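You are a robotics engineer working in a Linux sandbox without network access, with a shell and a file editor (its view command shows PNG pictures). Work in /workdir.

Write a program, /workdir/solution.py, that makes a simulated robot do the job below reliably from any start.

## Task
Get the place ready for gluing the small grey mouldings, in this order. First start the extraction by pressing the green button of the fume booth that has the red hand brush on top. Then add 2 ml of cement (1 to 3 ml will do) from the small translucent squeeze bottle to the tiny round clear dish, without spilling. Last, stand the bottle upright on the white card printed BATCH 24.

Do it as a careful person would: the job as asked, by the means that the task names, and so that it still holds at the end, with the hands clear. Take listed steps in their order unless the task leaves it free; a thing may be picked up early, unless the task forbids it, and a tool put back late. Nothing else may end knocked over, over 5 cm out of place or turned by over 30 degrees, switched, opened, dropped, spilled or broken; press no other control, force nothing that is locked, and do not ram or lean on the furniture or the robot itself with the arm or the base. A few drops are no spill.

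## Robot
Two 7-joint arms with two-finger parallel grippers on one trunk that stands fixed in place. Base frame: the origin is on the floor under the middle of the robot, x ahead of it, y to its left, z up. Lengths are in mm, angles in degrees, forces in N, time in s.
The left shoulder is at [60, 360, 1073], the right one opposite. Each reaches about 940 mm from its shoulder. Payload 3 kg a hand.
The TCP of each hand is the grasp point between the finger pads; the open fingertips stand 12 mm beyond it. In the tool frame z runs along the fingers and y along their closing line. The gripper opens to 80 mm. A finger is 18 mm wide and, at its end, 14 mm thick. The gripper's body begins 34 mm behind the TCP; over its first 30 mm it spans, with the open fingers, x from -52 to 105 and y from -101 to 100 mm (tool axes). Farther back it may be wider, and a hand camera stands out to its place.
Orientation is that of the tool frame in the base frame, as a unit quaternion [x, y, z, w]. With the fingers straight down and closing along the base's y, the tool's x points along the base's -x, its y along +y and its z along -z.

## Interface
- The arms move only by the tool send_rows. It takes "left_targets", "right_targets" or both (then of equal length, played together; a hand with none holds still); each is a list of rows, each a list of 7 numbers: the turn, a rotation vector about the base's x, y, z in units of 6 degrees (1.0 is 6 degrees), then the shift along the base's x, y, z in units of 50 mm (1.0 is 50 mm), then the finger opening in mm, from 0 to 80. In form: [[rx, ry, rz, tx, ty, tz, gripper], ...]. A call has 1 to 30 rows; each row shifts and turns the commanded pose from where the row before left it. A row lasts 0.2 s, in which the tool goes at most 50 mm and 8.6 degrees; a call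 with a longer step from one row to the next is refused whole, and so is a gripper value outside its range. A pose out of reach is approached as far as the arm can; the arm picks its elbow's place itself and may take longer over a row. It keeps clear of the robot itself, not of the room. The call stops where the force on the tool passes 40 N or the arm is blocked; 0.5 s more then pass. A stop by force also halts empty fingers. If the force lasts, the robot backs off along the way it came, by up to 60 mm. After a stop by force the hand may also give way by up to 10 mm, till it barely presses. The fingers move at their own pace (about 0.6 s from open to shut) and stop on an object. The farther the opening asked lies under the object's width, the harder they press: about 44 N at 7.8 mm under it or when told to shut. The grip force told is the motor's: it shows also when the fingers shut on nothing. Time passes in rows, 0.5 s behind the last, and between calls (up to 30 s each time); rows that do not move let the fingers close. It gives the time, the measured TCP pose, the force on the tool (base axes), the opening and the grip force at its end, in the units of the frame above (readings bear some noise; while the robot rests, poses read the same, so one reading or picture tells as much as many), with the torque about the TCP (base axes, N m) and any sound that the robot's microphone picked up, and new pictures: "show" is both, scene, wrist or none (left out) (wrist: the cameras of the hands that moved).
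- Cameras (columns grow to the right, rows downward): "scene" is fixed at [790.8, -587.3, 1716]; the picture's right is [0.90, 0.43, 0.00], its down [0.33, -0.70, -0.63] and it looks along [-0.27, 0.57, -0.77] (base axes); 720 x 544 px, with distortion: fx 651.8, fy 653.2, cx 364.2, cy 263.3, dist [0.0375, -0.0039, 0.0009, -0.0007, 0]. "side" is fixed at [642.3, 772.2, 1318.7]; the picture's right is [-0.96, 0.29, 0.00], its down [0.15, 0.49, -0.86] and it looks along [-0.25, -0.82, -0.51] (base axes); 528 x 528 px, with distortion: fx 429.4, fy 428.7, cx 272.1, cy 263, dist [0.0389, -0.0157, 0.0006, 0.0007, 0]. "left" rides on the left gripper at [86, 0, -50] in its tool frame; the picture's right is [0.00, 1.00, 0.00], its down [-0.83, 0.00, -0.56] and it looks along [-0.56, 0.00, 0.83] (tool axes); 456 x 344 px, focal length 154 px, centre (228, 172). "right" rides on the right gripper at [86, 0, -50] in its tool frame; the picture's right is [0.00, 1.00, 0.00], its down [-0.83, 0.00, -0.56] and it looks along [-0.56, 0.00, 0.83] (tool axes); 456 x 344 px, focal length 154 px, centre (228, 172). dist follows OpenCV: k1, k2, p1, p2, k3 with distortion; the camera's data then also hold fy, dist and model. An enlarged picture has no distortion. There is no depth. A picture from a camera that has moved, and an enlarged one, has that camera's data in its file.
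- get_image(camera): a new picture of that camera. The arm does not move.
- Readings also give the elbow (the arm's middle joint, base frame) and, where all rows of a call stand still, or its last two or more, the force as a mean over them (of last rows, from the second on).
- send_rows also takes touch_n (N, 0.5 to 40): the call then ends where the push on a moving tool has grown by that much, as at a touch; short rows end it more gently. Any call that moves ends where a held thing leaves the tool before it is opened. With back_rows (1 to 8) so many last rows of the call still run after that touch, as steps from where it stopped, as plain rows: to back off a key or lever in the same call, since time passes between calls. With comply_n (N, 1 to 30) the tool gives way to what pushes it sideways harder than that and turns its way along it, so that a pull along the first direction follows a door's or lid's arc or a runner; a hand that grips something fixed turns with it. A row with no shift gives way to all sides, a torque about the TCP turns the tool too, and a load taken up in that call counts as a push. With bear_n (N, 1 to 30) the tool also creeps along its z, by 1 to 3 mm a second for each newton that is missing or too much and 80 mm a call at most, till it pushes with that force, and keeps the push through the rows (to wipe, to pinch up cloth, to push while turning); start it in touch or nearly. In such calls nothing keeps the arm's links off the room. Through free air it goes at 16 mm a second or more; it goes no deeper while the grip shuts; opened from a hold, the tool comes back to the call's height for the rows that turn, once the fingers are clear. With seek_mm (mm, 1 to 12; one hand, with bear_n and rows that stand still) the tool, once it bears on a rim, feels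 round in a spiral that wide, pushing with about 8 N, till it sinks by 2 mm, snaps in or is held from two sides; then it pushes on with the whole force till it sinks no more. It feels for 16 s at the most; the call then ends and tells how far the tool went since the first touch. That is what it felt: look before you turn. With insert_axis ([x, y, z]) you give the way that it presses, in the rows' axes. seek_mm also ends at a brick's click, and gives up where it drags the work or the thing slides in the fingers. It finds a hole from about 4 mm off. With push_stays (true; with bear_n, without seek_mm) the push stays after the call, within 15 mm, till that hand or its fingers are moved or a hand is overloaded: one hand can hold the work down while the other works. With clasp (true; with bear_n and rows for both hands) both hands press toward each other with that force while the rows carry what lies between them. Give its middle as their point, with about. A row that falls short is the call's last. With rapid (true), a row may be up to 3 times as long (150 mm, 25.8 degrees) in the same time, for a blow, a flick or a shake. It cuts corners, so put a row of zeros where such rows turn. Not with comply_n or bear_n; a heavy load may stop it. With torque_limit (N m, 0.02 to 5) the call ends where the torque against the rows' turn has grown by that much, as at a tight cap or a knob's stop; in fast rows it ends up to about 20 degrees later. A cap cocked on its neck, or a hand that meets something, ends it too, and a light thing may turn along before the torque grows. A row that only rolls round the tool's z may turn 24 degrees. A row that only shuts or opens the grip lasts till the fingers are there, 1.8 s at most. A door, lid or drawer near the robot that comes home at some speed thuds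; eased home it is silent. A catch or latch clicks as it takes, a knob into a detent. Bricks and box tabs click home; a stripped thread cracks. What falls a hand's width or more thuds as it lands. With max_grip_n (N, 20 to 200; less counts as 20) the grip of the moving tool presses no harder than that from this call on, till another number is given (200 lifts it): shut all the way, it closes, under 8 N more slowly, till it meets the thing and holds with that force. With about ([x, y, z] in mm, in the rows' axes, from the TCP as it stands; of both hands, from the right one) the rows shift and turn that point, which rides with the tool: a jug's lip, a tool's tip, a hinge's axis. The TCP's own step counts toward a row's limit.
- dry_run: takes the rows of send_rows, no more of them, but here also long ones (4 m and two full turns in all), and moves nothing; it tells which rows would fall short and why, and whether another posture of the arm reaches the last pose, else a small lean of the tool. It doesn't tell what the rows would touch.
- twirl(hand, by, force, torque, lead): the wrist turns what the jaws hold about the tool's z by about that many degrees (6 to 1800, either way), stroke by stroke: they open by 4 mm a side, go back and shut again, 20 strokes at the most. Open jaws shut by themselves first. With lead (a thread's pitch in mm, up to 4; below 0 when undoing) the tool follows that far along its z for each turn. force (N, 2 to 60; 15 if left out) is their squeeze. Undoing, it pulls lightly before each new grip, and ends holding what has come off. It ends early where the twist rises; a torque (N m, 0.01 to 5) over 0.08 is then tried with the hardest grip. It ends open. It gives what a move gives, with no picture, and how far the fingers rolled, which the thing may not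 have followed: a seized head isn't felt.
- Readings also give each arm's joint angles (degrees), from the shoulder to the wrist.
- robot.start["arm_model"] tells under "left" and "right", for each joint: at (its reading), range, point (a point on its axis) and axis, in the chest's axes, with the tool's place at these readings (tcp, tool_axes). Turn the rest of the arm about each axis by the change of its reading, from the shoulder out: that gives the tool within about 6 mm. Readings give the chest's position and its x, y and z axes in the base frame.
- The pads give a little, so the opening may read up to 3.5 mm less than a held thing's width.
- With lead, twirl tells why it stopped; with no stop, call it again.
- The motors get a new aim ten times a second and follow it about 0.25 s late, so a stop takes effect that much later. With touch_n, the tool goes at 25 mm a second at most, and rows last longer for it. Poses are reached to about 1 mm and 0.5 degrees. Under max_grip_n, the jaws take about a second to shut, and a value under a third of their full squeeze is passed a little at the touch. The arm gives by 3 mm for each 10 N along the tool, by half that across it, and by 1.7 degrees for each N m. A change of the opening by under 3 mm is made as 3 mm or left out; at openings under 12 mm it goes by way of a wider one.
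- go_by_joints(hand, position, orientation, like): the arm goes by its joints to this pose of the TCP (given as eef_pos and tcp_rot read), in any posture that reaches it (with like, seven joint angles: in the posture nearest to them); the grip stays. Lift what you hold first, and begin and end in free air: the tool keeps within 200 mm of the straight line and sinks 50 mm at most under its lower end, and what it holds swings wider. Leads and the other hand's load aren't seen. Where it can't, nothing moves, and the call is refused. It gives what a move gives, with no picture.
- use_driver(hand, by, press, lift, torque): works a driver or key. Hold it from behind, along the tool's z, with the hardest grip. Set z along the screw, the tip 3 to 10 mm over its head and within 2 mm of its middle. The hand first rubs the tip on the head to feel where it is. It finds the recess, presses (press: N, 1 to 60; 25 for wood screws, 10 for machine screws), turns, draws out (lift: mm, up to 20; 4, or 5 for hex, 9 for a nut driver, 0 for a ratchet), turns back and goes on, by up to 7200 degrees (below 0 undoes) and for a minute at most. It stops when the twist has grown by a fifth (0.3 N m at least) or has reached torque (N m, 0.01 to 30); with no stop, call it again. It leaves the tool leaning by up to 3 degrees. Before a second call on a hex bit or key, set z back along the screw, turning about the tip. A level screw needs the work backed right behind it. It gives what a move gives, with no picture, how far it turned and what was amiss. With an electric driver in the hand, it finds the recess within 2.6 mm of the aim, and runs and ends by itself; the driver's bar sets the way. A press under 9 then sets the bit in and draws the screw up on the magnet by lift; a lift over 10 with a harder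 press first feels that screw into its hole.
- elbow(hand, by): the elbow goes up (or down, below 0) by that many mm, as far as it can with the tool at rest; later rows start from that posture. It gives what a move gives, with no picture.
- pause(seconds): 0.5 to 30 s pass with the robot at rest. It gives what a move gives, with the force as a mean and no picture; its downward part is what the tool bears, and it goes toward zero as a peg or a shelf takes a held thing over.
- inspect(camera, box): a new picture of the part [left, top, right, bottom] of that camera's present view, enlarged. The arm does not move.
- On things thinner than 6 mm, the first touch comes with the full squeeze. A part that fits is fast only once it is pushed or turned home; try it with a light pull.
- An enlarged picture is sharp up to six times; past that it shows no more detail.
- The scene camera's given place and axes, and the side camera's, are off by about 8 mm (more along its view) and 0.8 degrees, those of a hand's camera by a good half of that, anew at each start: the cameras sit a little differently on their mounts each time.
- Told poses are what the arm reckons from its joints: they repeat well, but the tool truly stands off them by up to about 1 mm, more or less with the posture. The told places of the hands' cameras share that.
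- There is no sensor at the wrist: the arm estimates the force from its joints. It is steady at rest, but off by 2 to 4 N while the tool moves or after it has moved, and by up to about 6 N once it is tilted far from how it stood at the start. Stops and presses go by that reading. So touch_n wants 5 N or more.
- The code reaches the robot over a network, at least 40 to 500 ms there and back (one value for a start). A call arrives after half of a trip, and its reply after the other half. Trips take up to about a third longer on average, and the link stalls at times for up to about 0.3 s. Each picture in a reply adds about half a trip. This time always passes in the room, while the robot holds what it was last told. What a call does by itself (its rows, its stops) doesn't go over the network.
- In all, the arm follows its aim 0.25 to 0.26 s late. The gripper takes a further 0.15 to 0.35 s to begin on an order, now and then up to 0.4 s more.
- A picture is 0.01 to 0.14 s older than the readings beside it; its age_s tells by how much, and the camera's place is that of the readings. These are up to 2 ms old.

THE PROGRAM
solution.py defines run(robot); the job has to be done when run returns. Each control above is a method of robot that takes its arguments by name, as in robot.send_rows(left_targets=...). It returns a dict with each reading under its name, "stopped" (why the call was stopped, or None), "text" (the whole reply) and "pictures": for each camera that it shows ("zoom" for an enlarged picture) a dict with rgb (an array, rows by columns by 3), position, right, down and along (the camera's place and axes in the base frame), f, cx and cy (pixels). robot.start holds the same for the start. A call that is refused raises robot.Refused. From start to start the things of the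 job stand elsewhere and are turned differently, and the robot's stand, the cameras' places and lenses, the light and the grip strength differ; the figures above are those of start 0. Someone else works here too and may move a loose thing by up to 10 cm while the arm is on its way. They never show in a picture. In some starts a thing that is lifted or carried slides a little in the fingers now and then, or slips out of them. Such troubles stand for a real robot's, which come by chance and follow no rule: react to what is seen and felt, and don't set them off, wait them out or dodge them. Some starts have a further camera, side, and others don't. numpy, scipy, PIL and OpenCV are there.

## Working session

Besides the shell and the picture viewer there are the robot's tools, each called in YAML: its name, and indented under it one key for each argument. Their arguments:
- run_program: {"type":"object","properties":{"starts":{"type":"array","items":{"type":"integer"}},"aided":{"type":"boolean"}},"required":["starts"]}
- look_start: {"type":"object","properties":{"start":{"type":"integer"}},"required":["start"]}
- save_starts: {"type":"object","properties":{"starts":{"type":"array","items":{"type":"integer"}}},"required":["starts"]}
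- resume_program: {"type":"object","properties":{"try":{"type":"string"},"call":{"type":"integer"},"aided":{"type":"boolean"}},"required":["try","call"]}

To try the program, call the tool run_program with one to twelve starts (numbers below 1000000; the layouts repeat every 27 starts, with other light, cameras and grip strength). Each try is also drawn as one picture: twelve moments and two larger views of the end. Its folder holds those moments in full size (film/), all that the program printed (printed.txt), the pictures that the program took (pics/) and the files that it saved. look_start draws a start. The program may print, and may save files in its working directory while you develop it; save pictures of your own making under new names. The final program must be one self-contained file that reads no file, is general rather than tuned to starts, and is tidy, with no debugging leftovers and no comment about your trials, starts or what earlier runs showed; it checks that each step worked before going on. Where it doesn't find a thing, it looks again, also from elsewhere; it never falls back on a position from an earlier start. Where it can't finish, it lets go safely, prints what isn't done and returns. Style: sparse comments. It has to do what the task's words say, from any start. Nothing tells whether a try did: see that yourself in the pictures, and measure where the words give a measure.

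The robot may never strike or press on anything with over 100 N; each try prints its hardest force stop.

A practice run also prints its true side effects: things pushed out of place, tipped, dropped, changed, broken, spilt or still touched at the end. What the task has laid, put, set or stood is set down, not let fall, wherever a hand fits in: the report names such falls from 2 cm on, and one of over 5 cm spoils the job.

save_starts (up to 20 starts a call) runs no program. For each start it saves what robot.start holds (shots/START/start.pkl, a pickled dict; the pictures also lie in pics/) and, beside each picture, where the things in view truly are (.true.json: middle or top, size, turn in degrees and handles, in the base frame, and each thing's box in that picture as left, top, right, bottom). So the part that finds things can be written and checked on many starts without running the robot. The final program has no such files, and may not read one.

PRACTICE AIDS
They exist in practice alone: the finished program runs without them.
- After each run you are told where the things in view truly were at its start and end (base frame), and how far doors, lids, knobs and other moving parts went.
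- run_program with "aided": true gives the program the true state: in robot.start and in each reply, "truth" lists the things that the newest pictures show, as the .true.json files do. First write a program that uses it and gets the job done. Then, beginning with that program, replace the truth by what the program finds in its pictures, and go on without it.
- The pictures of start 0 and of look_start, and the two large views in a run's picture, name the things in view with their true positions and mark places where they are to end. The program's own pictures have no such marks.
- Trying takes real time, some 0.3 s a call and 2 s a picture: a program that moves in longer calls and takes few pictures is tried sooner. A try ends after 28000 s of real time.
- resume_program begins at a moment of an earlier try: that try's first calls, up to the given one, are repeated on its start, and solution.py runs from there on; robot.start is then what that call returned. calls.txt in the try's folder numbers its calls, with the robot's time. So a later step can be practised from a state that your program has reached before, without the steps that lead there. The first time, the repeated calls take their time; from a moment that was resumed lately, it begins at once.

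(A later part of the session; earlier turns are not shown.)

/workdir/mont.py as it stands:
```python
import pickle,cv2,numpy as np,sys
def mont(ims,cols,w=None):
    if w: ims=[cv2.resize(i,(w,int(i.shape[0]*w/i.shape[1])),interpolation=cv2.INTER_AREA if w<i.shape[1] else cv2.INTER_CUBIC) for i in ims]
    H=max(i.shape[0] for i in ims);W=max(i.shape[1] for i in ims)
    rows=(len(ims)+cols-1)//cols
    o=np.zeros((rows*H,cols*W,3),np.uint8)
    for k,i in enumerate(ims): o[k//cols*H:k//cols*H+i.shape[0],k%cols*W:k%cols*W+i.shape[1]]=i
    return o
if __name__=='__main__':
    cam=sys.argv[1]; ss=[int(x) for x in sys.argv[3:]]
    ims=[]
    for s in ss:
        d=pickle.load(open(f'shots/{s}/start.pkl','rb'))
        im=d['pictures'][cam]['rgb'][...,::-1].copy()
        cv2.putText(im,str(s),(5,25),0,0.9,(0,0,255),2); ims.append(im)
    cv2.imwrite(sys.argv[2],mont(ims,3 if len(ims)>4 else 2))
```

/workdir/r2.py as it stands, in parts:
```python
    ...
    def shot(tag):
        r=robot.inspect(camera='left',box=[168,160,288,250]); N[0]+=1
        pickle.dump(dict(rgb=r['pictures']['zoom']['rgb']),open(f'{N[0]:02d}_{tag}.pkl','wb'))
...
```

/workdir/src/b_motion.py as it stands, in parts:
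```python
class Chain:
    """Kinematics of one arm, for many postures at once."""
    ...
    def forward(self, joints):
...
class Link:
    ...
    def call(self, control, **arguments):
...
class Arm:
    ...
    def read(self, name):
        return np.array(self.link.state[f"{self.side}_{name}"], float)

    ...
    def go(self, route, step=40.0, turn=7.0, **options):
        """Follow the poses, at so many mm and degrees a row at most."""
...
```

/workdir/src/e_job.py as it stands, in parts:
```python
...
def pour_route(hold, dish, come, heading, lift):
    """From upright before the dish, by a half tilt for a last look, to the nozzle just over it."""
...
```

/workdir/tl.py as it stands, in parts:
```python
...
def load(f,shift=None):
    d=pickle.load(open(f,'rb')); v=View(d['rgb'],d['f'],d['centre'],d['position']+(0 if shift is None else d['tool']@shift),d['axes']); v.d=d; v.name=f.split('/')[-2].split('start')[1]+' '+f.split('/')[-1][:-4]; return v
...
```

```bash
cd /workdir && cat src/c_camera.py src/d_find.py
```

```text
class View:
    """A hand camera's picture, with the camera's corrected place and axes."""

    def __init__(self, rgb, f, centre, position, axes):
        self.rgb, self.f, self.centre, self.position, self.axes = rgb, f, centre, position, axes
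        self.hide_hand = True

    def reframed(self, origin, frame, hide_hand=True):
        """The same view in a world where the frame stands on the bench."""
        view = View(self.rgb, self.f, self.centre, (self.position - origin) @ frame + BENCH * UP, self.axes @ frame)
        view.hide_hand = hide_hand
        return view

    def project(self, points):
        local = (points - self.position) @ self.axes.T
        return self.centre + self.f * local[..., :2] / np.maximum(local[..., 2:], 1e-3)

    def ray(self, pixels):
        local = (np.asarray(pixels, float) - self.centre) / self.f
        ray = local @ self.axes[:2] + self.axes[2]
        return ray / np.linalg.norm(ray, axis=-1, keepdims=True)

    def hit(self, pixels, z):
        ray = self.ray(pixels)
        return self.position + ray * (z - self.position[2]) / ray[..., 2:]

    def sample(self, points):
        """The colours at a grid of points, and which of them are in view and clear of the hand."""
        pixels = self.project(points).astype(np.float32)
        inside = np.all((pixels > 0) & (pixels < np.array(self.rgb.shape[1::-1]) - 1), -1)
        spacings = np.linalg.norm(np.diff(pixels, axis=1), axis=-1)[inside[:, 1:]]
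        blur = np.clip(0.45 * np.median(spacings), 0.3, 6) if spacings.size else 1.0
        smooth = cv2.GaussianBlur(self.rgb.astype(np.float32), None, blur)
        colours = cv2.remap(smooth, pixels[..., 0], pixels[..., 1], cv2.INTER_LINEAR, borderMode=cv2.BORDER_REPLICATE)
        across, down = np.moveaxis((pixels - self.centre) / self.f, -1, 0)
        hand = (down > 0.25) & ((np.abs(across) > 0.28) | (down > 0.85))
        return colours, inside & ~(hand & self.hide_hand)


def slopes(colours):
    """The colours' relative change along the grid's two axes, as one complex number a channel."""
    image = np.log(colours + 10)
    first, second = (ndimage.gaussian_filter(image, (1, 1, 0), order) for order in ((1, 0, 0), (0, 1, 0)))
    return first + 1j * second


def peak(scores):
    """The highest score and its place in the grid, between the cells."""
    cell = np.unravel_index(np.argmax(scores), scores.shape)
    place = np.array(cell, float)
    for axis, line in enumerate((scores[:, cell[1]], scores[cell[0]])):
        if 0 < cell[axis] < len(line) - 1:
            before, top, after = line[cell[axis] - 1:cell[axis] + 2]
            place[axis] += 0.5 * (before - after) / min(before - 2 * top + after, -1e-9)
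    return scores[cell], place


# An open finger's pad as the camera sees it: mm across and down from the TCP, square to the sight.
PAD = np.array([(39.6, -12.8), (50.5, -12.9), (54.7, 0.7), (45.9, 8.6), (38.2, 8.6), (36.9, 3.1),
                (37.8, 1.4), (36.0, -0.8), (35.7, -4.6), (36.7, -8.5), (38.7, -9.8), (38.4, -11.2)])


def mount_shift(view, tcp, tool):
    """How far the camera sits off its told place, in tool axes, by the open pads; None if unsure."""
    step, told = 0.25, view.position
    plane = np.array([tool[:, 1], np.cross(tcp - told, tool[:, 1]) / np.linalg.norm(tcp - told)])
    middle = PAD.mean(0)
    shape = cv2.fillPoly(np.zeros((121, 121), np.uint8), [np.int32(16 * ((PAD - middle) / step + 60))], 255, cv2.LINE_AA, 4)
    outline = slopes(300.0 - shape.T[..., None])[..., 0]
    outline /= np.abs(outline).sum()
    offsets = (np.moveaxis(np.indices((241, 241)), 0, -1) - 120) * step
    for _ in range(4):
        seen, scores = [], []
        for side in ([-1, 1], [1, 1]):
            edges = slopes(view.sample(tcp + (middle + offsets) * side @ plane)[0]).mean(-1)
            edges /= np.abs(edges) + 0.02
            score, cell = peak(signal.correlate(edges, outline, "same", "fft").real)
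            seen.append((middle + (cell - 120) * step) * side)
            scores.append(score)
        scale = (seen[1][0] - seen[0][0]) / (2 * middle[0])
        view.position = tcp + middle[1] * plane[1] - (tcp + np.mean(seen, 0) @ plane - view.position) / scale
    shift = (view.position - told) @ tool
    sure = min(scores) > 0.3 and abs(seen[0][1] - seen[1][1]) < 2.5 and np.linalg.norm(shift) < 25
    return shift if sure else None


class Camera:
    def __init__(self, arm):
        self.arm = arm
        self.whole = arm.link.robot.start["pictures"][arm.side]
        self.offset = (self.whole["position"] - arm.read("eef_pos")) @ arm.tool
        self.axes = np.array([self.whole[k] for k in ("right", "down", "along")]) @ arm.tool

    def view(self, picture):
        tool, centre = self.arm.tool, np.array([picture["cx"], picture["cy"]]) - 0.5
        return View(picture["rgb"], picture["f"], centre, self.arm.read("eef_pos") + tool @ self.offset, self.axes @ tool.T)

    def calibrate(self):
        """Correct the camera's place on the hand, if the open pads stand out from what is behind them."""
        tcp, tool = self.arm.read("eef_pos"), self.arm.tool
        shift = mount_shift(self.look([tcp - 75 * tool[:, 1], tcp + 75 * tool[:, 1]]), tcp, tool)
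        if shift is not None:
            self.offset = self.offset + shift
        return shift is not None

    def enlarge(self, box):
        box = [int(round(v)) for v in box]
        return self.view(self.arm.link.call("inspect", camera=self.arm.side, box=box)["pictures"]["zoom"])

    def look(self, points=None):
        """A picture: the whole view, or the part round the points, enlarged."""
        side = self.arm.side
        if points is None:
            return self.view(self.arm.link.call("get_image", camera=side)["pictures"][side])
        size = np.array(self.whole["rgb"].shape[1::-1])
        pixels = np.clip(self.view(self.whole).project(np.asarray(points)), 0, size)
        low, high = pixels.min(0), pixels.max(0)
        half = size / 2 * np.clip(np.max((high - low) / size), 1 / 6, 1)
        middle = np.clip((low + high) / 2, half, size - half)
        return self.enlarge([*(middle - half), *(middle + half)])

    def panorama(self):
        """The view ahead of the fingers, put together from four threefold enlargements."""
        whole = self.view(self.whole)
        width, height = np.array(whole.rgb.shape[1::-1]) / 3
        size = int(6 * width - 24), int(6 * height - 24)
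        f, centre = 3 * whole.f, 3 * (whole.centre - [width / 2 + 4, 1])
        canvas = np.zeros((*size[::-1], 3), np.float32)
        for top in (0, height - 4):
            for left in (width / 2 + 2, 3 * width / 2 - 2):
                tile = self.enlarge([left, top, left + width, top + height])
                warp = np.c_[np.eye(2) * f / tile.f, centre - tile.centre * f / tile.f]
                part = cv2.warpAffine(tile.rgb + np.float32(1), warp, size, flags=cv2.INTER_CUBIC)
                filled = ndimage.binary_erosion(part.any(2), iterations=4, border_value=1)
                shared = filled & canvas.any(2)
                gain = np.median(canvas[shared] / np.maximum(part[shared], 1), 0) if shared.any() else 1.0
                canvas[filled] = part[filled] * gain
        canvas *= 150 / np.median(canvas)
        return View(np.clip(canvas, 0, 255).astype(np.uint8), f, centre, whole.position, whole.axes)

    def stance(self, target, distance, heading, pitch, lean=17.0):
        """The pose that has the target that far from the camera, so many degrees off the tool's z."""
        sight = attitude(heading, pitch - lean)[:, 2]
        return pose(target - distance * sight - attitude(heading, pitch) @ self.offset, heading, pitch)


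def around(centre, reach, low=0.0, high=0.0):
    """Points that bound an upright cylinder on the bench."""
    ring = on_bench(centre) + reach * flat(np.arange(0.0, 360.0, 30.0))
    return np.vstack([ring + low * UP, ring + high * UP])


# The booth, measured from its green button's face: ahead into the booth, to the left, over the bench.
BOOTH_FRONT, BOOTH_TOP, BOOTH_LINTEL = 8.0, 315.0, 240.0
BOOTH_SPAN, BOOTH_MOUTH = (-52.0, 665.0), (62.0, 636.0)
BENCH_MIDDLE = (-300.0, 450.0)
STATIONS = (((-390, 540), (-220, 370)), ((-250, 620), (-400, 330)), ((-170, 500), (-420, 720), (-300, 200)))
BUTTON_HEIGHT, BUTTON_RADIUS, BUTTON_DEPTH, STOP_ABOVE = 148.0, 14.0, 7.0, 87.0

# Round things as (height, radius) circles.
BOTTLE_RADIUS, BOTTLE_BORE, BOTTLE_SHOULDER, BOTTLE_TIP = 21.0, 20.1, 48.0, 83.0
BOTTLE_RINGS = ((1.5, BOTTLE_RADIUS), (BOTTLE_SHOULDER, BOTTLE_RADIUS), (68.5, 9.8), (BOTTLE_TIP, 2.75))
NOZZLE_RADII = (1.6, 2.6)
DISH_RADIUS, DISH_BORE, DISH_TOP = 17.0, 15.2, 7.0
DISH_RINGS = ((DISH_TOP, DISH_RADIUS), (4.0, DISH_BORE))
CARD_SIZE, CARD_TOP = np.array([127.0, 76.0]), 2.0


def tints(colours):
    """Masks of the strongly red, green, blue and yellow parts."""
    hue, strength, value = np.moveaxis(cv2.cvtColor(colours.astype(np.float32), cv2.COLOR_RGB2HSV), -1, 0)
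    ranges = {"red": (0, 20, 0.5), "green": (150, 26, 0.45), "blue": (218, 20, 0.55), "yellow": (54, 14, 0.55)}
    return {name: (np.abs(wrap(hue - middle)) < width) & (strength > least) & (value > 30)
            for name, (middle, width, least) in ranges.items()}


def blobs(mask):
    _, _, stats, centres = cv2.connectedComponentsWithStats(mask.astype(np.uint8))
    return list(zip(centres[1:], stats[1:, cv2.CC_STAT_AREA]))


def hulls(mask, least):
    """The convex hulls of the mask's parts that have at least so many cells."""
    filled = np.zeros(mask.shape, np.uint8)
    for outline in cv2.findContours(mask.astype(np.uint8), cv2.RETR_EXTERNAL, cv2.CHAIN_APPROX_NONE)[0]:
        if cv2.contourArea(outline) >= least:
            cv2.fillConvexPoly(filled, cv2.convexHull(outline), 1)
    return filled > 0


def find_buttons(view):
    """The green buttons that have a red one above them."""
    masks, found = tints(view.rgb), []
    for pixel, area in blobs(masks["green"]):
        point = view.hit(pixel, BENCH + BUTTON_HEIGHT)
        depth = (point - view.position) @ view.axes[2]
        if depth < 50 or not 0.3 < area * (depth / view.f / BUTTON_RADIUS) ** 2 / np.pi < 2.5:
            continue
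        above = view.project(point + STOP_ABOVE * UP)
        if any(np.linalg.norm(red - above) < 25 * view.f / depth and 0.4 < size / area < 8
               for red, size in blobs(masks["red"])):
            found.append(point)
    return found


def room_heading(view, near):
    """Of the four ways in which the furniture's level edges run, the one nearest a heading."""
    grey = cv2.cvtColor(view.rgb, cv2.COLOR_RGB2GRAY)
    ends = view.ray(cv2.createLineSegmentDetector().detect(grey)[0].reshape(-1, 2, 2))
    normals = np.cross(ends[:, 0], ends[:, 1])
    headings = near + np.arange(-45, 45, 0.1)
    off = wrap(headings[:, None] - bearing(normals.T), 90)
    return headings[np.argmax(np.exp(-0.5 * off ** 2) @ (normals[:, :2] ** 2).sum(1))]


def level_grid(centre, reach, step, height=0.0):
    count = int(reach / step)
    offsets = (np.moveaxis(np.indices((2 * count + 1, 2 * count + 1)), 0, -1) - count) * step
    return on_bench(centre, height) + np.pad(offsets, ((0, 0), (0, 0), (0, 1)))


def mouldings(colours, seen, step):
    """Where the mouldings, which are greener than the bench, hide what is behind them."""
    green = np.log(colours[..., 1] + 10) - np.log(colours[..., 0] + 10)
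    light = colours.mean(-1)
    bench = np.median(green[seen & (light >= np.median(light[seen]))])
    return ndimage.binary_dilation(ndimage.gaussian_filter(green - bench, 0.5 / step) > 0.15, iterations=max(1, round(1 / step)))


def ring_scores(view, points, radius, in_heap):
    """For each point of a level grid, how well edges follow a circle round it (1 at best)."""
    step = np.linalg.norm(points[0, 1] - points[0, 0])
    colours, seen = view.sample(points)
    if not seen.any():
        return np.zeros(seen.shape)
    bare = ~mouldings(colours, seen, step) if in_heap else np.ones_like(seen)
    edges = (slopes(colours) ** 2).sum(-1)
    size = np.abs(edges) + 1e-12
    weight = seen * bare * size / (size + 6 * np.percentile(size[seen], 30))
    span = int(radius / step) + 4
    x, y = np.indices((2 * span + 1, 2 * span + 1)) - span
    band = np.exp(-0.5 * ((np.hypot(x, y) - radius / step) / 0.8) ** 2)
    band /= band.sum()
    radial = np.exp(-2j * np.arctan2(y, x))
    scores = np.mean([signal.fftconvolve(weight * (edges / size) ** n, band * radial ** n, "same").real
                      for n in range(1, 7 if in_heap else 4)], 0)
    return scores / np.maximum(1 - signal.fftconvolve(1.0 - bare, band, "same"), 0.45)


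def round_scores(rings, view, centre, reach, step, in_heap=False):
    return np.mean([ring_scores(view, level_grid(centre, reach, step, height), radius, in_heap) for height, radius in rings], 0)


def outline_scores(edges, corners, step):
    """For each cell, how well edges face into an outline round it: (best score, its turn)."""
    span = int(np.linalg.norm(corners, axis=1).max() / step) + 5
    best, turns = np.full(edges.shape, -1.0), np.zeros(edges.shape)
    for turn in np.arange(0.0, 180.0, 2.5):
        turned = corners @ np.array([flat(turn), flat(turn + 90)])[:, :2]
        shape = cv2.fillPoly(np.zeros((2 * span + 1,) * 2, np.uint8), [np.int32(16 * (turned / step + span))], 255, cv2.LINE_AA, 4)
        outline = slopes(shape.T[..., None] + 1e3)[..., 0]
        scores = signal.correlate(edges, outline / np.abs(outline).sum(), "same", "fft").real
        turns[scores > best] = turn
        best = np.maximum(best, scores)
    return best, turns


def card_scores(view, centre, reach, step):
    """How well a bright rectangle of the card's size, with dark print on it, lies round each point."""
    colours, seen = view.sample(level_grid(centre, reach, step, CARD_TOP))
    edges = slopes(colours).mean(-1)
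    corners = CARD_SIZE / 2 * np.array([(1, 1), (-1, 1), (-1, -1), (1, -1)])
    scores, _ = outline_scores(seen * edges / (np.abs(edges) + 0.02), corners, step)
    grey = colours.mean(-1)
    ink = grey < 0.75 * ndimage.grey_closing(grey, int(9 / step) + 1)
    return scores * (ndimage.uniform_filter(1.0 * ink, int(CARD_SIZE[1] / step)) > 0.005)


def best_place(scorer, view, centre, reach, step):
    score, cell = peak(scorer(view, centre, reach, step))
    return score, level_grid(centre, reach, step)[0, 0] + [*(cell * step), 0]


def find_held(view):
    """The nozzle's tip and the shoulder's middle of a bottle seen from its tip; None if there is none."""
    def circles(height, radii, centre, reach, step):
        score, place = best_place(partial(round_scores, [(height, r) for r in radii]), view, centre, reach, step)
        return score, place + height * UP

    def nozzle(near, rises, reach, step):
        return max((circles(near[2] - BENCH + rise, NOZZLE_RADII, near, reach, step) for rise in rises), key=lambda f: f[0])

    _, tip = nozzle(on_bench([0, 0], BOTTLE_TIP), np.arange(-15, 10, 4), 20, 0.2)
    score, tip = nozzle(tip, np.arange(-3.5, 4, 0.5), 6, 0.08)
    roundness, shoulder = circles(tip[2] - BENCH - BOTTLE_TIP + BOTTLE_SHOULDER, [BOTTLE_BORE], tip, 38, 0.3)
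    return (tip, shoulder) if score > 0.35 and roundness > 0.25 else None


def crowded(view, dish):
    """Whether mouldings lie in the dish or on its rim."""
    grid = level_grid(dish, 30, 0.5, 5.0)
    hidden = mouldings(*view.sample(grid), 0.5)
    return hidden[np.linalg.norm((grid - dish)[..., :2], axis=-1) < DISH_RADIUS + 1].mean() > 0.05


def cement_level(view, dish):
    """The height of the cement's dark edge on the dish's far wall; None if it isn't clear."""
    heights = np.arange(2.0, 10.0, 0.1)
    wall = dish + DISH_BORE * flat(bearing(dish - view.position) + np.arange(-60, 60, 1.5))
    red = np.log(view.sample(wall + heights[:, None, None] * UP)[0][..., 0] + 10)
    steps = np.median(ndimage.gaussian_filter(red, (5, 2), (1, 0)), 1)
    return heights[np.argmax(steps)] if steps.max() > 0.01 else None


def clutter(view, points):
    """Where small dark things lie on the bench, among a level grid of points."""
    colours, seen = view.sample(points)
    red = colours[..., 0].astype(np.uint8)
    dark = (red < 0.76 * cv2.medianBlur(red, 61)) | tints(colours)["red"]
    return ndimage.binary_opening(dark & seen, np.ones((2, 2)))


# How to score a thing; its radius and height; the grid's step from afar and from near; the least
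# score from near; how many places are worth a look.
Kind = namedtuple("Kind", "scorer radius top coarse fine least guesses")
KINDS = {"bottle": Kind(partial(round_scores, BOTTLE_RINGS), BOTTLE_RADIUS, BOTTLE_TIP, 1.0, 0.4, 0.22, 3),
         "card": Kind(card_scores, 74.0, CARD_TOP, 2.0, 1.0, 0.45, 2),
         "dish": Kind(partial(round_scores, DISH_RINGS, in_heap=True), DISH_RADIUS, DISH_TOP, 1.0, 0.3, 0.26, 12)}
```

```bash
cd /workdir; echo ------; cat dev.py; echo ------; cat x4.py; echo ------; cat x5.py; echo -----; cat r2base.py; echo -----; tail -30 r2.py; echo ----; cat tl.py; echo; cat mk.py; cat build.py
```

```text
------


import pickle as _pk
np.set_printoptions(precision=1, suppress=True, linewidth=200)
TRUTH = {}
_call = Link.call
def _note(reply):
    T = reply.get('truth') or []
    for t in (T['things'] if isinstance(T, dict) else T): TRUTH[t['name']] = t
def _call2(self, control, **a):
    r = _call(self, control, **a); _note(r); return r
Link.call = _call2
def thing(k):
    for n, t in TRUTH.items():
        if k in n: return t
_N = [0]
def keep(name, view, arm=None, **more):
    _N[0] += 1
    d = dict(rgb=view.rgb, position=view.position, axes=view.axes, f=view.f, centre=view.centre, truth={k: thing(k) for k in ('green start button of the left', 'bottle', 'dish', 'card')}, **more)
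    if arm: d.update(tcp=arm.read('eef_pos'), tool=arm.tool, opening=float(arm.read('opening')), side=arm.side)
    _pk.dump(d, open(f'{_N[0]:02d}_{name}.pkl', 'wb'))
------
# logging wrappers round the real program (works aided or not)
LOG=[]
def _t(s): return f"{s.link.state['time']:.0f}"
_look=Camera.look
def look(s,points=None): s.last=v=_look(s,points); return v
Camera.look=look
_bp=best_place
def best_place(*a):
    r=_bp(*a); _bp.last=r; return r
_sight=Job.sight
def sight(s,name,near,base=0.):
    ok=_sight(s,name,near,base); sc,p=_bp.last; t=thing(name); keep(name,s.arm.camera.last,s.arm,near=near,score=sc,place=p)
    print(f"{_t(s)} {name[0]}{'' if ok else ' NO'} {sc:.2f}", f"e{gap(p,t['centre']):.1f}" if t else p[:2], f"d{gap(p,near):.0f}" if gap(p,near)>6 else '',end='| '); return ok
Job.sight=sight
_meas=Hold.measured
def measured(s,arm):
    h=_meas(s,arm); keep('hold',arm.camera.last,arm,hold=(s.pitch,s.foot))
    print('h NO' if h is None else f"h{s.shift_to(h):.1f}"+(f" p{h.pitch:.0f} {h.foot}" if s.shift_to(h)>2.5 else ''),end='| '); return h
Hold.measured=measured
_surv=Job.survey
def survey(s,st):
    vs=_surv(s,st); [keep('survey',v,s.arm) for v in vs]; print('survey',end='| '); return vs
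Job.survey=survey
_fing=Arm.fingers
def fingers(s,o,rows=4,**k):
    f=_fing(s,o,rows,**k)
    if s.hold: print(f'{f:.1f}' if o==0 else f'({f:.1f})',end=' ')
    return f
Arm.fingers=fingers
_sq=Job.squeeze
def squeeze(s):
    a=s.arm; z=lambda n:keep(n,a.camera.look(around(s.places['dish'],22,high=22)),a,place=s.places['dish'])
    print('\nSQ',end=' '); z('pour'); _sq(s); z('poured'); print(f"given {s.given:.2f}/{s.dose}",end='| ')
Job.squeeze=squeeze
_go=Arm.go
def go(s,route,step=40.,turn=7.,**k):
    try: r=_go(s,route,step,turn,**k)
    except Failure as f: print('EXC',f,s.pose,s.read('opening'),end='| '); raise
    if step==1.5: print('touch' if r['stopped'] else 'notouch',f"{s.pose[2]-route[0][2]-2:.1f}",end='| ')
    return r
Arm.go=go
JOB=[]; _init=Job.__init__
def init(s,robot): _note(robot.start); _init(s,robot); JOB.append(s)
Job.__init__=init
_cal=Camera.calibrate
def calibrate(s):
    o=s.offset; ok=_cal(s)
    if not ok: print('CAL NO',end='| '); keep('pads',s.last,s.arm)
    return ok
Camera.calibrate=calibrate
_cl=Job.check_level
def check_level(s,b,a,e):
    keep('before',b,s.arm,place=s.places['dish']); keep('afterwards',a,s.arm,place=s.places['dish'])
    lo,hi=(cement_level(v,s.places['dish']) for v in (b,a)); print('LV',lo and round(lo,1),hi and round(hi,1),lo and hi and round((hi-lo)*.726,2),end='| '); _cl(s,b,a,e)
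Job.check_level=check_level
_sa=Job.stand_aside
def stand_aside(s): print('ASIDE',end='| '); _sa(s)
Job.stand_aside=stand_aside
------

def squeeze5(s):
    a=s.arm; z=lambda n:keep(n,a.camera.look(around(s.places['dish'],27,high=22)),a,place=s.places['dish'])
    z('film'); s.link.call('pause',seconds=1.5); z('film')
    for _ in range(2):
        e=a.fingers(s.eased,5); z('film'); a.fingers(SHUT,1); z('film')
        for k in range(3): s.link.call('pause',seconds=0.5); z('film')
        s.link.call('pause',seconds=2.); z('film'); print(e,a.read('grip_force'))
    s.given=2
Job.squeeze=squeeze5
Job.stand_bottle=lambda s:None
-----

import pickle
np.set_printoptions(precision=1,suppress=True)
Camera.__init__=lambda s,a:None
N=[0]
def run(robot):
    link=Link(robot); arm=Arm(link,'left',Obstacles()); arm.opening=SHUT
    def shot(tag):
        r=robot.inspect(camera='left',box=[168,160,288,250]); N[0]+=1
        pickle.dump(dict(rgb=r['pictures']['zoom']['rgb']),open(f'{N[0]:02d}_{tag}.pkl','wb'))
    def wait(n,tag,s=.5):
        for _ in range(n): link.call('pause',seconds=s); print(tag,arm.read('grip_force'),end=' '); shot(tag)
    hold=Hold(65.39,np.array([-35,-.5,15.8])); route=pour_route(hold,np.array([473.1,316.3,750.]),105,105,7)
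    exec(EXP)
-----

import pickle
np.set_printoptions(precision=1,suppress=True)
Camera.__init__=lambda s,a:None
N=[0]
def run(robot):
    link=Link(robot); arm=Arm(link,'left',Obstacles()); arm.opening=SHUT
    def shot(tag):
        r=robot.inspect(camera='left',box=[168,160,288,250]); N[0]+=1
        pickle.dump(dict(rgb=r['pictures']['zoom']['rgb']),open(f'{N[0]:02d}_{tag}.pkl','wb'))
    def wait(n,tag,s=.5):
        for _ in range(n): link.call('pause',seconds=s); print(tag,arm.read('grip_force'),end=' '); shot(tag)
    hold=Hold(65.39,np.array([-35,-.5,15.8])); route=pour_route(hold,np.array([473.1,316.3,750.]),105,105,7)
    exec(EXP)
EXP="""
tip=np.array([500.,300.,750+60])
for h in (150,60,90,120,105):
    arm.go([hold.pose(tip+40*UP,arm.pose[3],38,83),hold.pose(tip+40*UP,h,38,83),hold.pose(tip,h,75,83)],step=15,turn=6)
    arm.go([hold.pose(tip,h,106,83)],step=10,turn=4); shot('h%d'%h); wait(1,'h%d'%h); print(arm.read('joint angles'))
    arm.go([hold.pose(tip,h,75,83)],step=10,turn=8)
"""
----
import glob, pickle, sys, time
exec(''.join(open(f).read() for f in sorted(glob.glob('/workdir/src/*.py'))))
np.set_printoptions(precision=1,suppress=True,linewidth=220)
from mont import mont
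def load(f,shift=None):
    d=pickle.load(open(f,'rb')); v=View(d['rgb'],d['f'],d['centre'],d['position']+(0 if shift is None else d['tool']@shift),d['axes']); v.d=d; v.name=f.split('/')[-2].split('start')[1]+' '+f.split('/')[-1][:-4]; return v
def show(ims,cols,w=None,out='view/a.png'): cv2.imwrite(out,mont([np.ascontiguousarray(i[...,::-1]) for i in ims],cols,w))
def label(im,t):
    im=np.ascontiguousarray(im); cv2.putText(im,t,(3,14),0,.5,(255,0,0),1); return im
_S={}
def cal(f):
    d=pickle.load(open(f,'rb')); run=f.rsplit('/',1)[0]; key=run,d['side']
    if key not in _S:
        _S[key]=None
        for g in sorted(glob.glob(run+'/*pads*.pkl')):
            v=load(g)
            if v.d['side']==d['side']: _S[key]=mount_shift(v,v.d['tcp'],v.d['tool']); break
    return load(f,_S[key])
def true(v,k): return on_bench(v.d['truth'][k]['centre'])

import sys,cv2,pickle,glob
from mont import mont
out,cols,w=sys.argv[1],int(sys.argv[2]),int(sys.argv[3])
ims=[]
for f in sys.argv[4:]:
    im=pickle.load(open(f,'rb'))['rgb'][...,::-1].copy()
    cv2.putText(im,f.split('/')[-2][4:].replace('start','')+' '+f.split('/')[-1][:-4],(3,16),0,.55,(0,0,255),2); ims.append(im)
cv2.imwrite(out,mont(ims,cols,w or None))
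import sys,glob
s=''.join(open(f).read() for f in sorted(glob.glob('src/*.py')))
for f in sys.argv[1:]: s+='\n\n'+open(f).read()
open('solution.py','w').write(s); compile(s,'solution.py','exec')
```

```bash
cd /workdir && cp r2base.py r2.py && cat >> r2.py <<'EOF'
EXP="""
route=np.array(route)
for tag,off in (('side',(27,-16,0)),('high',(0,0,35)),('same',(0,0,0))):
    r=route+[*off,0,0]
    arm.go(r[2:],step=10,turn=4); shot(tag); print(tag,arm.pose,arm.read('force'),arm.read('torque'),arm.read('grip_force'),arm.read('opening'),arm.read('joint angles'))
    arm.go(r[-2:1:-1],step=20,turn=8)
"""
EOF
python build.py r2.py; cat runs/023_start83/calls.txt | sed -n 40,62p | cut -c1-220
```

```text
40 67.0 s send_rows
41 69.2 s send_rows
42 70.7 s send_rows
43 72.9 s send_rows
44 74.5 s send_rows
45 76.6 s send_rows
46 78.2 s send_rows
47 80.3 s send_rows
48 81.3 s send_rows
49 81.3 s inspect
50 92.4 s send_rows
51 92.5 s inspect
52 95.2 s send_rows
53 95.3 s inspect
54 95.6 s inspect
55 100.6 s send_rows
56 100.7 s inspect
57 100.8 s inspect
58 102.8 s send_rows
59 105.0 s send_rows
60 108.1 s pause
61 108.1 s inspect
62 110.4 s send_rows
```

resume_program:
  try: "023_start83"
  call: 54

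```text
start 83: the program ran to its end; ended at 119 s after 9 calls; force stops 0; side effects: glue bottle tipped; harm booked: pinch n (glue bottle, law squeeze: 0.0 to 17.0); glue bottle is still touched; picture: runs/030_start83/film.png
truly, at the start (base frame, mm): green start button of the left fume booth middle [844.0, -213.0, 898.0], slid to -0.0 (shut 0.0, open 4.0); squeeze bottle of plastic cement middle [562.0, 254.0, 791.0], turned 67.0 degrees; clear cement dish middle [473.0, 316.0, 753.0], turned -9.0 degrees; batch card middle [364.0, 299.0, 751.0], turned 97.0 degrees; cone peg middle [586.0, 204.0, 752.0], turned 150.0 degrees; cone peg middle [606.0, 220.0, 752.0], turned -70.0 degrees; cone peg middle [602.0, 201.0, 752.0], turned 160.0 degrees; cone peg middle [620.0, 221.0, 752.0], turned 10.0 degrees; cone peg middle [594.0, 187.0, 752.0], turned -30.0 degrees; plain-headed moulding middle [650.0, 277.0, 754.0], turned -65.0 degrees; cone peg middle [586.0, 173.0, 752.0], turned 70.0 degrees; small moulding middle [661.0, 351.0, 752.0], turned -90.0 degrees; cone peg middle [615.0, 195.0, 752.0], turned -10.0 degrees; cone peg middle [632.0, 208.0, 752.0], turned -120.0 degrees; cone peg middle [607.0, 181.0, 752.0], turned 25.0 degrees; small moulding middle [674.0, 333.0, 752.0], turned -40.0 degrees
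truly, at the end (base frame, mm): green start button of the left fume booth middle [844.0, -213.0, 898.0], slid to -0.0 (shut 0.0, open 4.0); squeeze bottle of plastic cement middle [484.0, 282.0, 813.0], turned -114.0 degrees; clear cement dish middle [473.0, 316.0, 753.0], turned -9.0 degrees; batch card middle [364.0, 299.0, 751.0], turned 97.0 degrees; cone peg middle [586.0, 204.0, 752.0], turned 150.0 degrees; cone peg middle [606.0, 220.0, 752.0], turned -70.0 degrees; cone peg middle [602.0, 201.0, 752.0], turned 160.0 degrees; cone peg middle [594.0, 187.0, 752.0], turned -30.0 degrees; cone peg middle [620.0, 221.0, 752.0], turned 10.0 degrees; cone peg middle [586.0, 173.0, 752.0], turned 70.0 degrees; cone peg middle [615.0, 195.0, 752.0], turned -10.0 degrees; cone peg middle [607.0, 181.0, 752.0], turned 25.0 degrees; cone peg middle [632.0, 208.0, 752.0], turned -120.0 degrees; plain-headed moulding middle [650.0, 277.0, 754.0], turned -65.0 degrees; cone peg middle [609.0, 163.0, 752.0], turned -140.0 degrees; cone peg middle [630.0, 192.0, 752.0], turned 110.0 degrees
truly, parts that move: green start button of the left fume booth slides from 0 (shut) to 4 (open) mm: -0 at the start, -0 to -0 on the way, -0 at the end
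side [514.6 249.7 788.4 104.9 -40.4] [ 0.5 -0.1  0.3] [-0.   0.   0.1] 17.7 41.5 [-64.1  52.1  55.5 147.4 -16.5   1.3 -79.2]
high [486.8 265.1 822.4 105.  -40.4] [ 0.1  0.1 -0.3] [-0.2 -0.1  0.1] 17.3 41.2 [ -60.1   29.7   63.8  148.9   62.    14.7 -137. ]
same [486.4 265.1 787.7 104.7 -40.3] [ 0.6  0.9 -0.2] [-0.1  0.   0.1] 16.8 41.2 [-68.1  49.6  57.7 152.5  -5.2   0.3 -90.7]
```

```bash
cd /workdir && python mk.py view/a.png 3 456 runs/030_start83/0*.pkl
```

```text
(no output)
```

View /workdir/view/a.png

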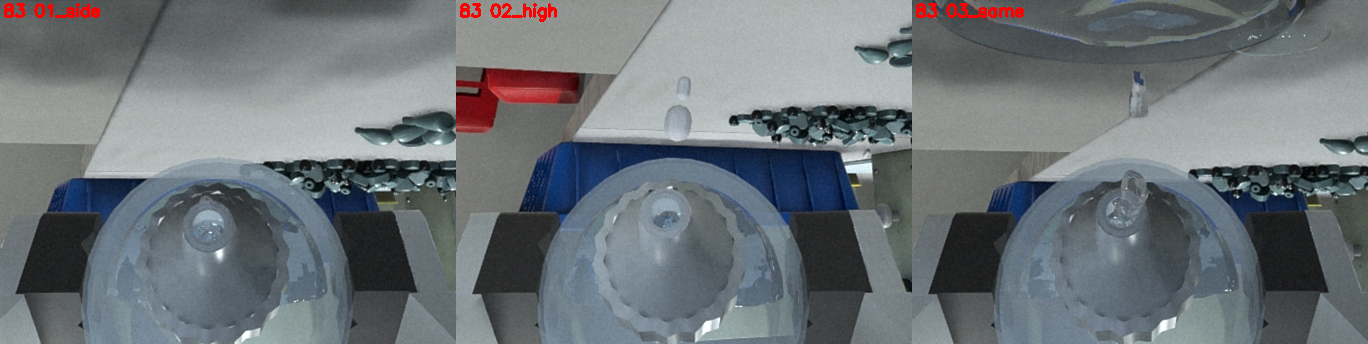

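```bash
cd /workdir && cat runs/029_start83/printed.txt; echo; cat runs/024_start83/printed.txt | head -20; echo; cat runs/025_start83/printed.txt | head; cat runs/026_start83/printed.txt | head; python - <<'EOF'
import pickle,numpy as np
s=pickle.load(open('shots/0/start.pkl','rb'))
np.set_printoptions(precision=2,suppress=True)
m=s['arm_model']['left']
for k in m: print(k,np.array(m[k]))
EOF
ls runs/028_start110 runs/028_start110/pics | head -120
```

```text
h150 18.3 [  35.1   18.7  -23.1  140.4  137.2   24.2 -147.9]
h60 18.5 [  -5.9   19.6    7.7  135.6   40.9   54.5 -151.6]
h90 18.4 [  -4.6   17.2    8.2  140.9   66.2   42.1 -145.3]
h120 17.5 [  -3.6   16.5   11.5  142.3  100.1   28.9 -147.8]
h105 18.3 [ -11.6   16.9   17.2  142.4   79.7   33.8 -144.3]

['stopped', 'text', 'time', 'left_eef_pos', 'left_tcp_rot', 'left_force', 'left_torque', 'left_opening', 'left_grip_force', 'left_joint angles', 'left_elbow', 'right_eef_pos', 'right_tcp_rot', 'right_force', 'right_torque', 'right_opening', 'right_grip_force', 'right_joint angles', 'right_elbow', "left joints allow a turn about the tool's z of", 'chest position', 'chest axes', 'truth', 'pictures', 'arm_model']
Traceback (most recent call last):
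  File "solution.py", line 11, in run
    shot('arrive'); wait(5,'firm')
    ~~~~^^^^^^^^^^
  File "solution.py", line 8, in shot
    print(tag,r['time'],r.get('left_grip_force'),r.get('left_opening'),end=' | ')
              ~^^^^^^^^
KeyError: 'time'

arrive | 18.4 41.5 [0.4, -0.2, 0.5] firm | 18.0 41.5 [0.3, -0.2, 0.5] firm | 18.2 41.5 [0.3, -0.2, 0.5] firm | 18.0 41.5 [0.3, -0.2, 0.5] firm | 18.6 41.5 [0.4, -0.2, 0.5] firm | eased | 12.3 41.5 [0.3, -0.2, 0.6] eased | 12.2 41.5 [0.3, -0.2, 0.5] eased | 12.5 41.5 [0.3, -0.2, 0.5] eased | 11.8 41.5 [0.4, -0.2, 0.5] eased | 11.8 41.5 [0.3, -0.2, 0.5] eased | firm2 | 18.2 41.5 [-0.1, -0.2, 0.1] firm2 | 18.4 41.5 [-0.1, -0.2, 0.1] firm2 | 18.3 41.5 [-0.1, -0.2, 0.2] firm2 | eased 12.0 eased 11.5 eased 11.9 firm 18.5 firm 17.9 firm 18.1 firm 18.3 firm 18.2 firm 18.5 firm 18.2 firm 18.4 firm 18.3 firm 18.8 firm 18.3 at [  4.23 -28.28   5.33 138.5    2.61  69.68   7.9 ]
range [[-164.  164.]
 [ -99.   99.]
 [-164.  164.]
 [   6.  174.]
 [-164.  164.]
 [ -33.  179.]
 [-209.  119.]]
point [[ 60.  360.    0. ]
 [ 60.  360.    0. ]
 [-89.3 371.1 278.3]
 [-17.7 358.1 317.2]
 [366.7 300.2 261.3]
 [366.7 300.2 261.3]
 [453.9 288.  154.3]]
axis [[ 0.    0.   -1.  ]
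 [ 0.07  1.    0.  ]
 [ 0.47 -0.04 -0.88]
 [ 0.16  0.99  0.04]
 [-0.93  0.13  0.35]
 [ 0.14  0.99  0.  ]
 [-0.   -0.    1.  ]]
slides [False False False False False False False]
tcp [453.9 288.1  54.3]
tool_axes [[-1.  0. -0.]
 [ 0.  1.  0.]
 [ 0.  0. -1.]]
runs/028_start110:
01_survey.pkl
02_survey.pkl
03_bottle.pkl
04_card.pkl
05_dish.pkl
06_bottle.pkl
07_hold.pkl
08_hold.pkl
09_survey.pkl
10_survey.pkl
11_bottle.pkl
12_bottle.pkl
13_hold.pkl
14_hold.pkl
15_hold.pkl
16_dish.pkl
17_pour.pkl
18_hold.pkl
19_hold.pkl
20_hold.pkl
21_hold.pkl
22_hold.pkl
23_poured.pkl
24_before.pkl
25_afterwards.pkl
26_hold.pkl
27_hold.pkl
28_card.pkl
29_bottle.pkl
30_survey.pkl
31_survey.pkl
32_bottle.pkl
33_bottle.pkl
34_bottle.pkl
35_survey.pkl
36_survey.pkl
37_bottle.pkl
38_bottle.pkl
39_bottle.pkl
40_survey.pkl
41_survey.pkl
42_survey.pkl
43_bottle.pkl
44_bottle.pkl
45_bottle.pkl
calls.txt
film
film.png
pics
printed.txt
solution.py

runs/028_start110/pics:
000_left.json
000_left.png
000_right.json
000_right.png
000_scene.json
000_scene.png
000_side.json
000_side.png
002_zoom.json
002_zoom.png
004_zoom.json
004_zoom.png
007_right.json
007_right.png
008_zoom.json
008_zoom.png
009_zoom.json
009_zoom.png
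014_zoom.json
014_zoom.png
023_zoom.json
023_zoom.png
024_zoom.json
024_zoom.png
025_zoom.json
025_zoom.png
026_zoom.json
026_zoom.png
029_zoom.json
029_zoom.png
030_zoom.json
030_zoom.png
031_zoom.json
031_zoom.png
032_zoom.json
032_zoom.png
035_zoom.json
035_zoom.png
038_zoom.json
038_zoom.png
042_zoom.json
042_zoom.png
045_zoom.json
045_zoom.png
047_zoom.json
047_zoom.png
056_zoom.json
056_zoom.png
059_zoom.json
059_zoom.png
065_zoom.json
065_zoom.png
066_zoom.json
066_zoom.png
067_zoom.json
067_zoom.png
068_zoom.json
068_zoom.png
071_zoom.json
071_zoom.png
072_zoom.json
072_zoom.png
073_zoom.json
073_zoom.png
074_zoom.json
074_zoom.png
```

```bash
cd /workdir && ls shots | tr '\n' ' '; cat > t_sing.py <<'EOF'
from tl import *
s=pickle.load(open('shots/2/start.pkl','rb'))
ch=Chain(s,'left')
def sv(q):
    tcp,tool,points,axes=ch.forward(np.array([q],float))
    jac=np.concatenate([np.cross(axes,tcp[:,None]-points)/300,axes],2)[0]
    u,w,vt=np.linalg.svd(jac.T)
    return tcp[0],w,vt[-1]
np.set_printoptions(precision=2)
for n,q in dict(side=[-64.1,52.1,55.5,147.4,-16.5,1.3,-79.2],high=[-60.1,29.7,63.8,148.9,62.,14.7,-137.],same=[-68.1,49.6,57.7,152.5,-5.2,0.3,-90.7],
  h150=[35.1,18.7,-23.1,140.4,137.2,24.2,-147.9],h60=[-5.9,19.6,7.7,135.6,40.9,54.5,-151.6],h105=[-11.6,16.9,17.2,142.4,79.7,33.8,-144.3]).items(): print(n,*sv(q))
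EOF
python t_sing.py
```

```text
0 1 10 11 12 13 14 15 16 17 18 19 2 20 21 22 23 24 25 26 27 28 29 3 30 31 32 33 34 35 36 37 38 39 4 5 6 7 8 9 side [514.96 249.66 788.61] [3.15 2.41 1.36 0.64 0.6  0.42] [-0.07  0.1  -0.09 -0.04 -0.78  0.04  0.61]
high [487.16 264.87 822.56] [2.98 2.36 1.48 0.69 0.43 0.25] [-0.39  0.35  0.33  0.09 -0.59 -0.32  0.39]
same [487.   265.01 787.74] [3.11 2.35 1.31 0.61 0.56 0.45] [-0.06  0.07 -0.12 -0.01 -0.78  0.01  0.6 ]
h150 [537.35 278.36 821.1 ] [3.16 2.77 1.34 0.73 0.58 0.27] [ 0.69  0.08 -0.65  0.05 -0.09  0.15  0.26]
h60 [478.19 261.59 822.59] [3.01 2.57 1.24 0.87 0.66 0.48] [-0.68  0.02  0.67  0.03 -0.23 -0.14  0.15]
h105 [511.06 257.78 822.19] [3.04 2.76 1.34 0.72 0.66 0.32] [ 0.69 -0.06 -0.69 -0.01  0.14  0.18 -0.04]
```

```bash
cd /workdir && cp r2base.py r2.py && cat >> r2.py <<'EOF'
EXP="""
dish=np.array([473.1,316.3,750.])
def trial(tag,h,off,n=2):
    r=np.array(pour_route(hold,dish,h,h,7))+[*off,0,0]
    arm.go(r[2:3],step=10,turn=4)
    arm.go(r[3:],step=10,turn=4); shot(tag); print(tag,arm.read('joint angles'))
    for _ in range(n): link.call('pause',seconds=1); shot(tag); print('   ',arm.read('joint angles'),arm.read('force'),arm.read('torque'))
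    arm.go(r[-2:1:-1],step=20,turn=8)
trial('h70',70,(0,0,0)); trial('h140',140,(0,0,0)); trial('side',105,(27,-16,0)); trial('same',105,(0,0,0))
"""
EOF
python build.py r2.py
```

```text
(no output)
```

resume_program:
  try: "023_start83"
  call: 54

```text
start 83: the program crashed; ended at 96 s after 0 calls; force stops 0; side effects: glue bottle tipped; harm booked: pinch n (glue bottle, law squeeze: 0.0 to 17.1); glue bottle is still touched; picture: runs/031_start83/film.png
truly, at the start (base frame, mm): green start button of the left fume booth middle [844.0, -213.0, 898.0], slid to -0.0 (shut 0.0, open 4.0); squeeze bottle of plastic cement middle [562.0, 254.0, 791.0], turned 67.0 degrees; clear cement dish middle [473.0, 316.0, 753.0], turned -9.0 degrees; batch card middle [364.0, 299.0, 751.0], turned 97.0 degrees; cone peg middle [586.0, 204.0, 752.0], turned 150.0 degrees; cone peg middle [606.0, 220.0, 752.0], turned -70.0 degrees; cone peg middle [602.0, 201.0, 752.0], turned 160.0 degrees; cone peg middle [620.0, 221.0, 752.0], turned 10.0 degrees; cone peg middle [594.0, 187.0, 752.0], turned -30.0 degrees; plain-headed moulding middle [650.0, 277.0, 754.0], turned -65.0 degrees; cone peg middle [586.0, 173.0, 752.0], turned 70.0 degrees; small moulding middle [661.0, 351.0, 752.0], turned -90.0 degrees; cone peg middle [615.0, 195.0, 752.0], turned -10.0 degrees; cone peg middle [632.0, 208.0, 752.0], turned -120.0 degrees; cone peg middle [607.0, 181.0, 752.0], turned 25.0 degrees; small moulding middle [674.0, 333.0, 752.0], turned -40.0 degrees
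truly, at the end (base frame, mm): green start button of the left fume booth middle [844.0, -213.0, 898.0], slid to -0.0 (shut 0.0, open 4.0); squeeze bottle of plastic cement middle [482.0, 282.0, 814.0], turned -116.0 degrees; clear cement dish middle [473.0, 316.0, 753.0], turned -9.0 degrees; batch card middle [364.0, 299.0, 751.0], turned 97.0 degrees; cone peg middle [586.0, 204.0, 752.0], turned 150.0 degrees; cone peg middle [606.0, 220.0, 752.0], turned -70.0 degrees; cone peg middle [602.0, 201.0, 752.0], turned 160.0 degrees; cone peg middle [594.0, 187.0, 752.0], turned -30.0 degrees; cone peg middle [620.0, 221.0, 752.0], turned 10.0 degrees; cone peg middle [586.0, 173.0, 752.0], turned 70.0 degrees; cone peg middle [615.0, 195.0, 752.0], turned -10.0 degrees; cone peg middle [607.0, 181.0, 752.0], turned 25.0 degrees; cone peg middle [632.0, 208.0, 752.0], turned -120.0 degrees; plain-headed moulding middle [650.0, 277.0, 754.0], turned -65.0 degrees; cone peg middle [630.0, 192.0, 752.0], turned 110.0 degrees; small moulding middle [661.0, 351.0, 752.0], turned -90.0 degrees
truly, parts that move: green start button of the left fume booth slides from 0 (shut) to 4 (open) mm: -0 at the start, -0 to -0 on the way, -0 at the end
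Traceback (most recent call last):
  File "solution.py", line 1110, in run
    exec(EXP)
    ~~~~^^^^^
  File "<string>", line 9, in <module>
  File "<string>", line 4, in trial
NameError: name 'hold' is not defined. Did you mean: 'Hold'?
```

```bash
cd /workdir && python mk.py view/a.png 3 400 runs/031_start83/*.pkl
```

```text
Traceback (most recent call last):
  File "/workdir/mk.py", line 6, in <module>
    im=pickle.load(open(f,'rb'))['rgb'][...,::-1].copy()
                   ~~~~^^^^^^^^
FileNotFoundError: [Errno 2] No such file or directory: 'runs/031_start83/*.pkl'
```

View /workdir/view/a.png

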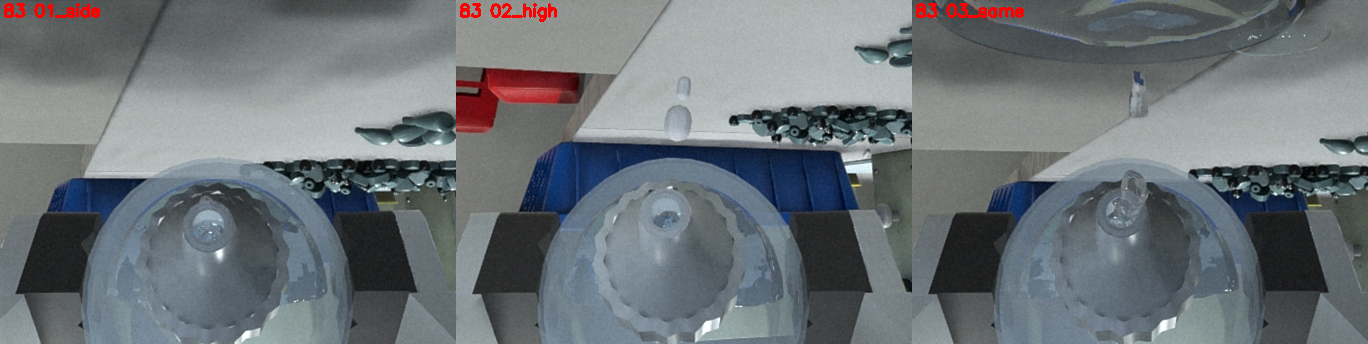

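```bash
cd /workdir && sed -i 's/    exec(EXP)/    exec(EXP,{**globals(),**locals()})/' r2base.py r2.py && python build.py r2.py
```

```text
(no output)
```

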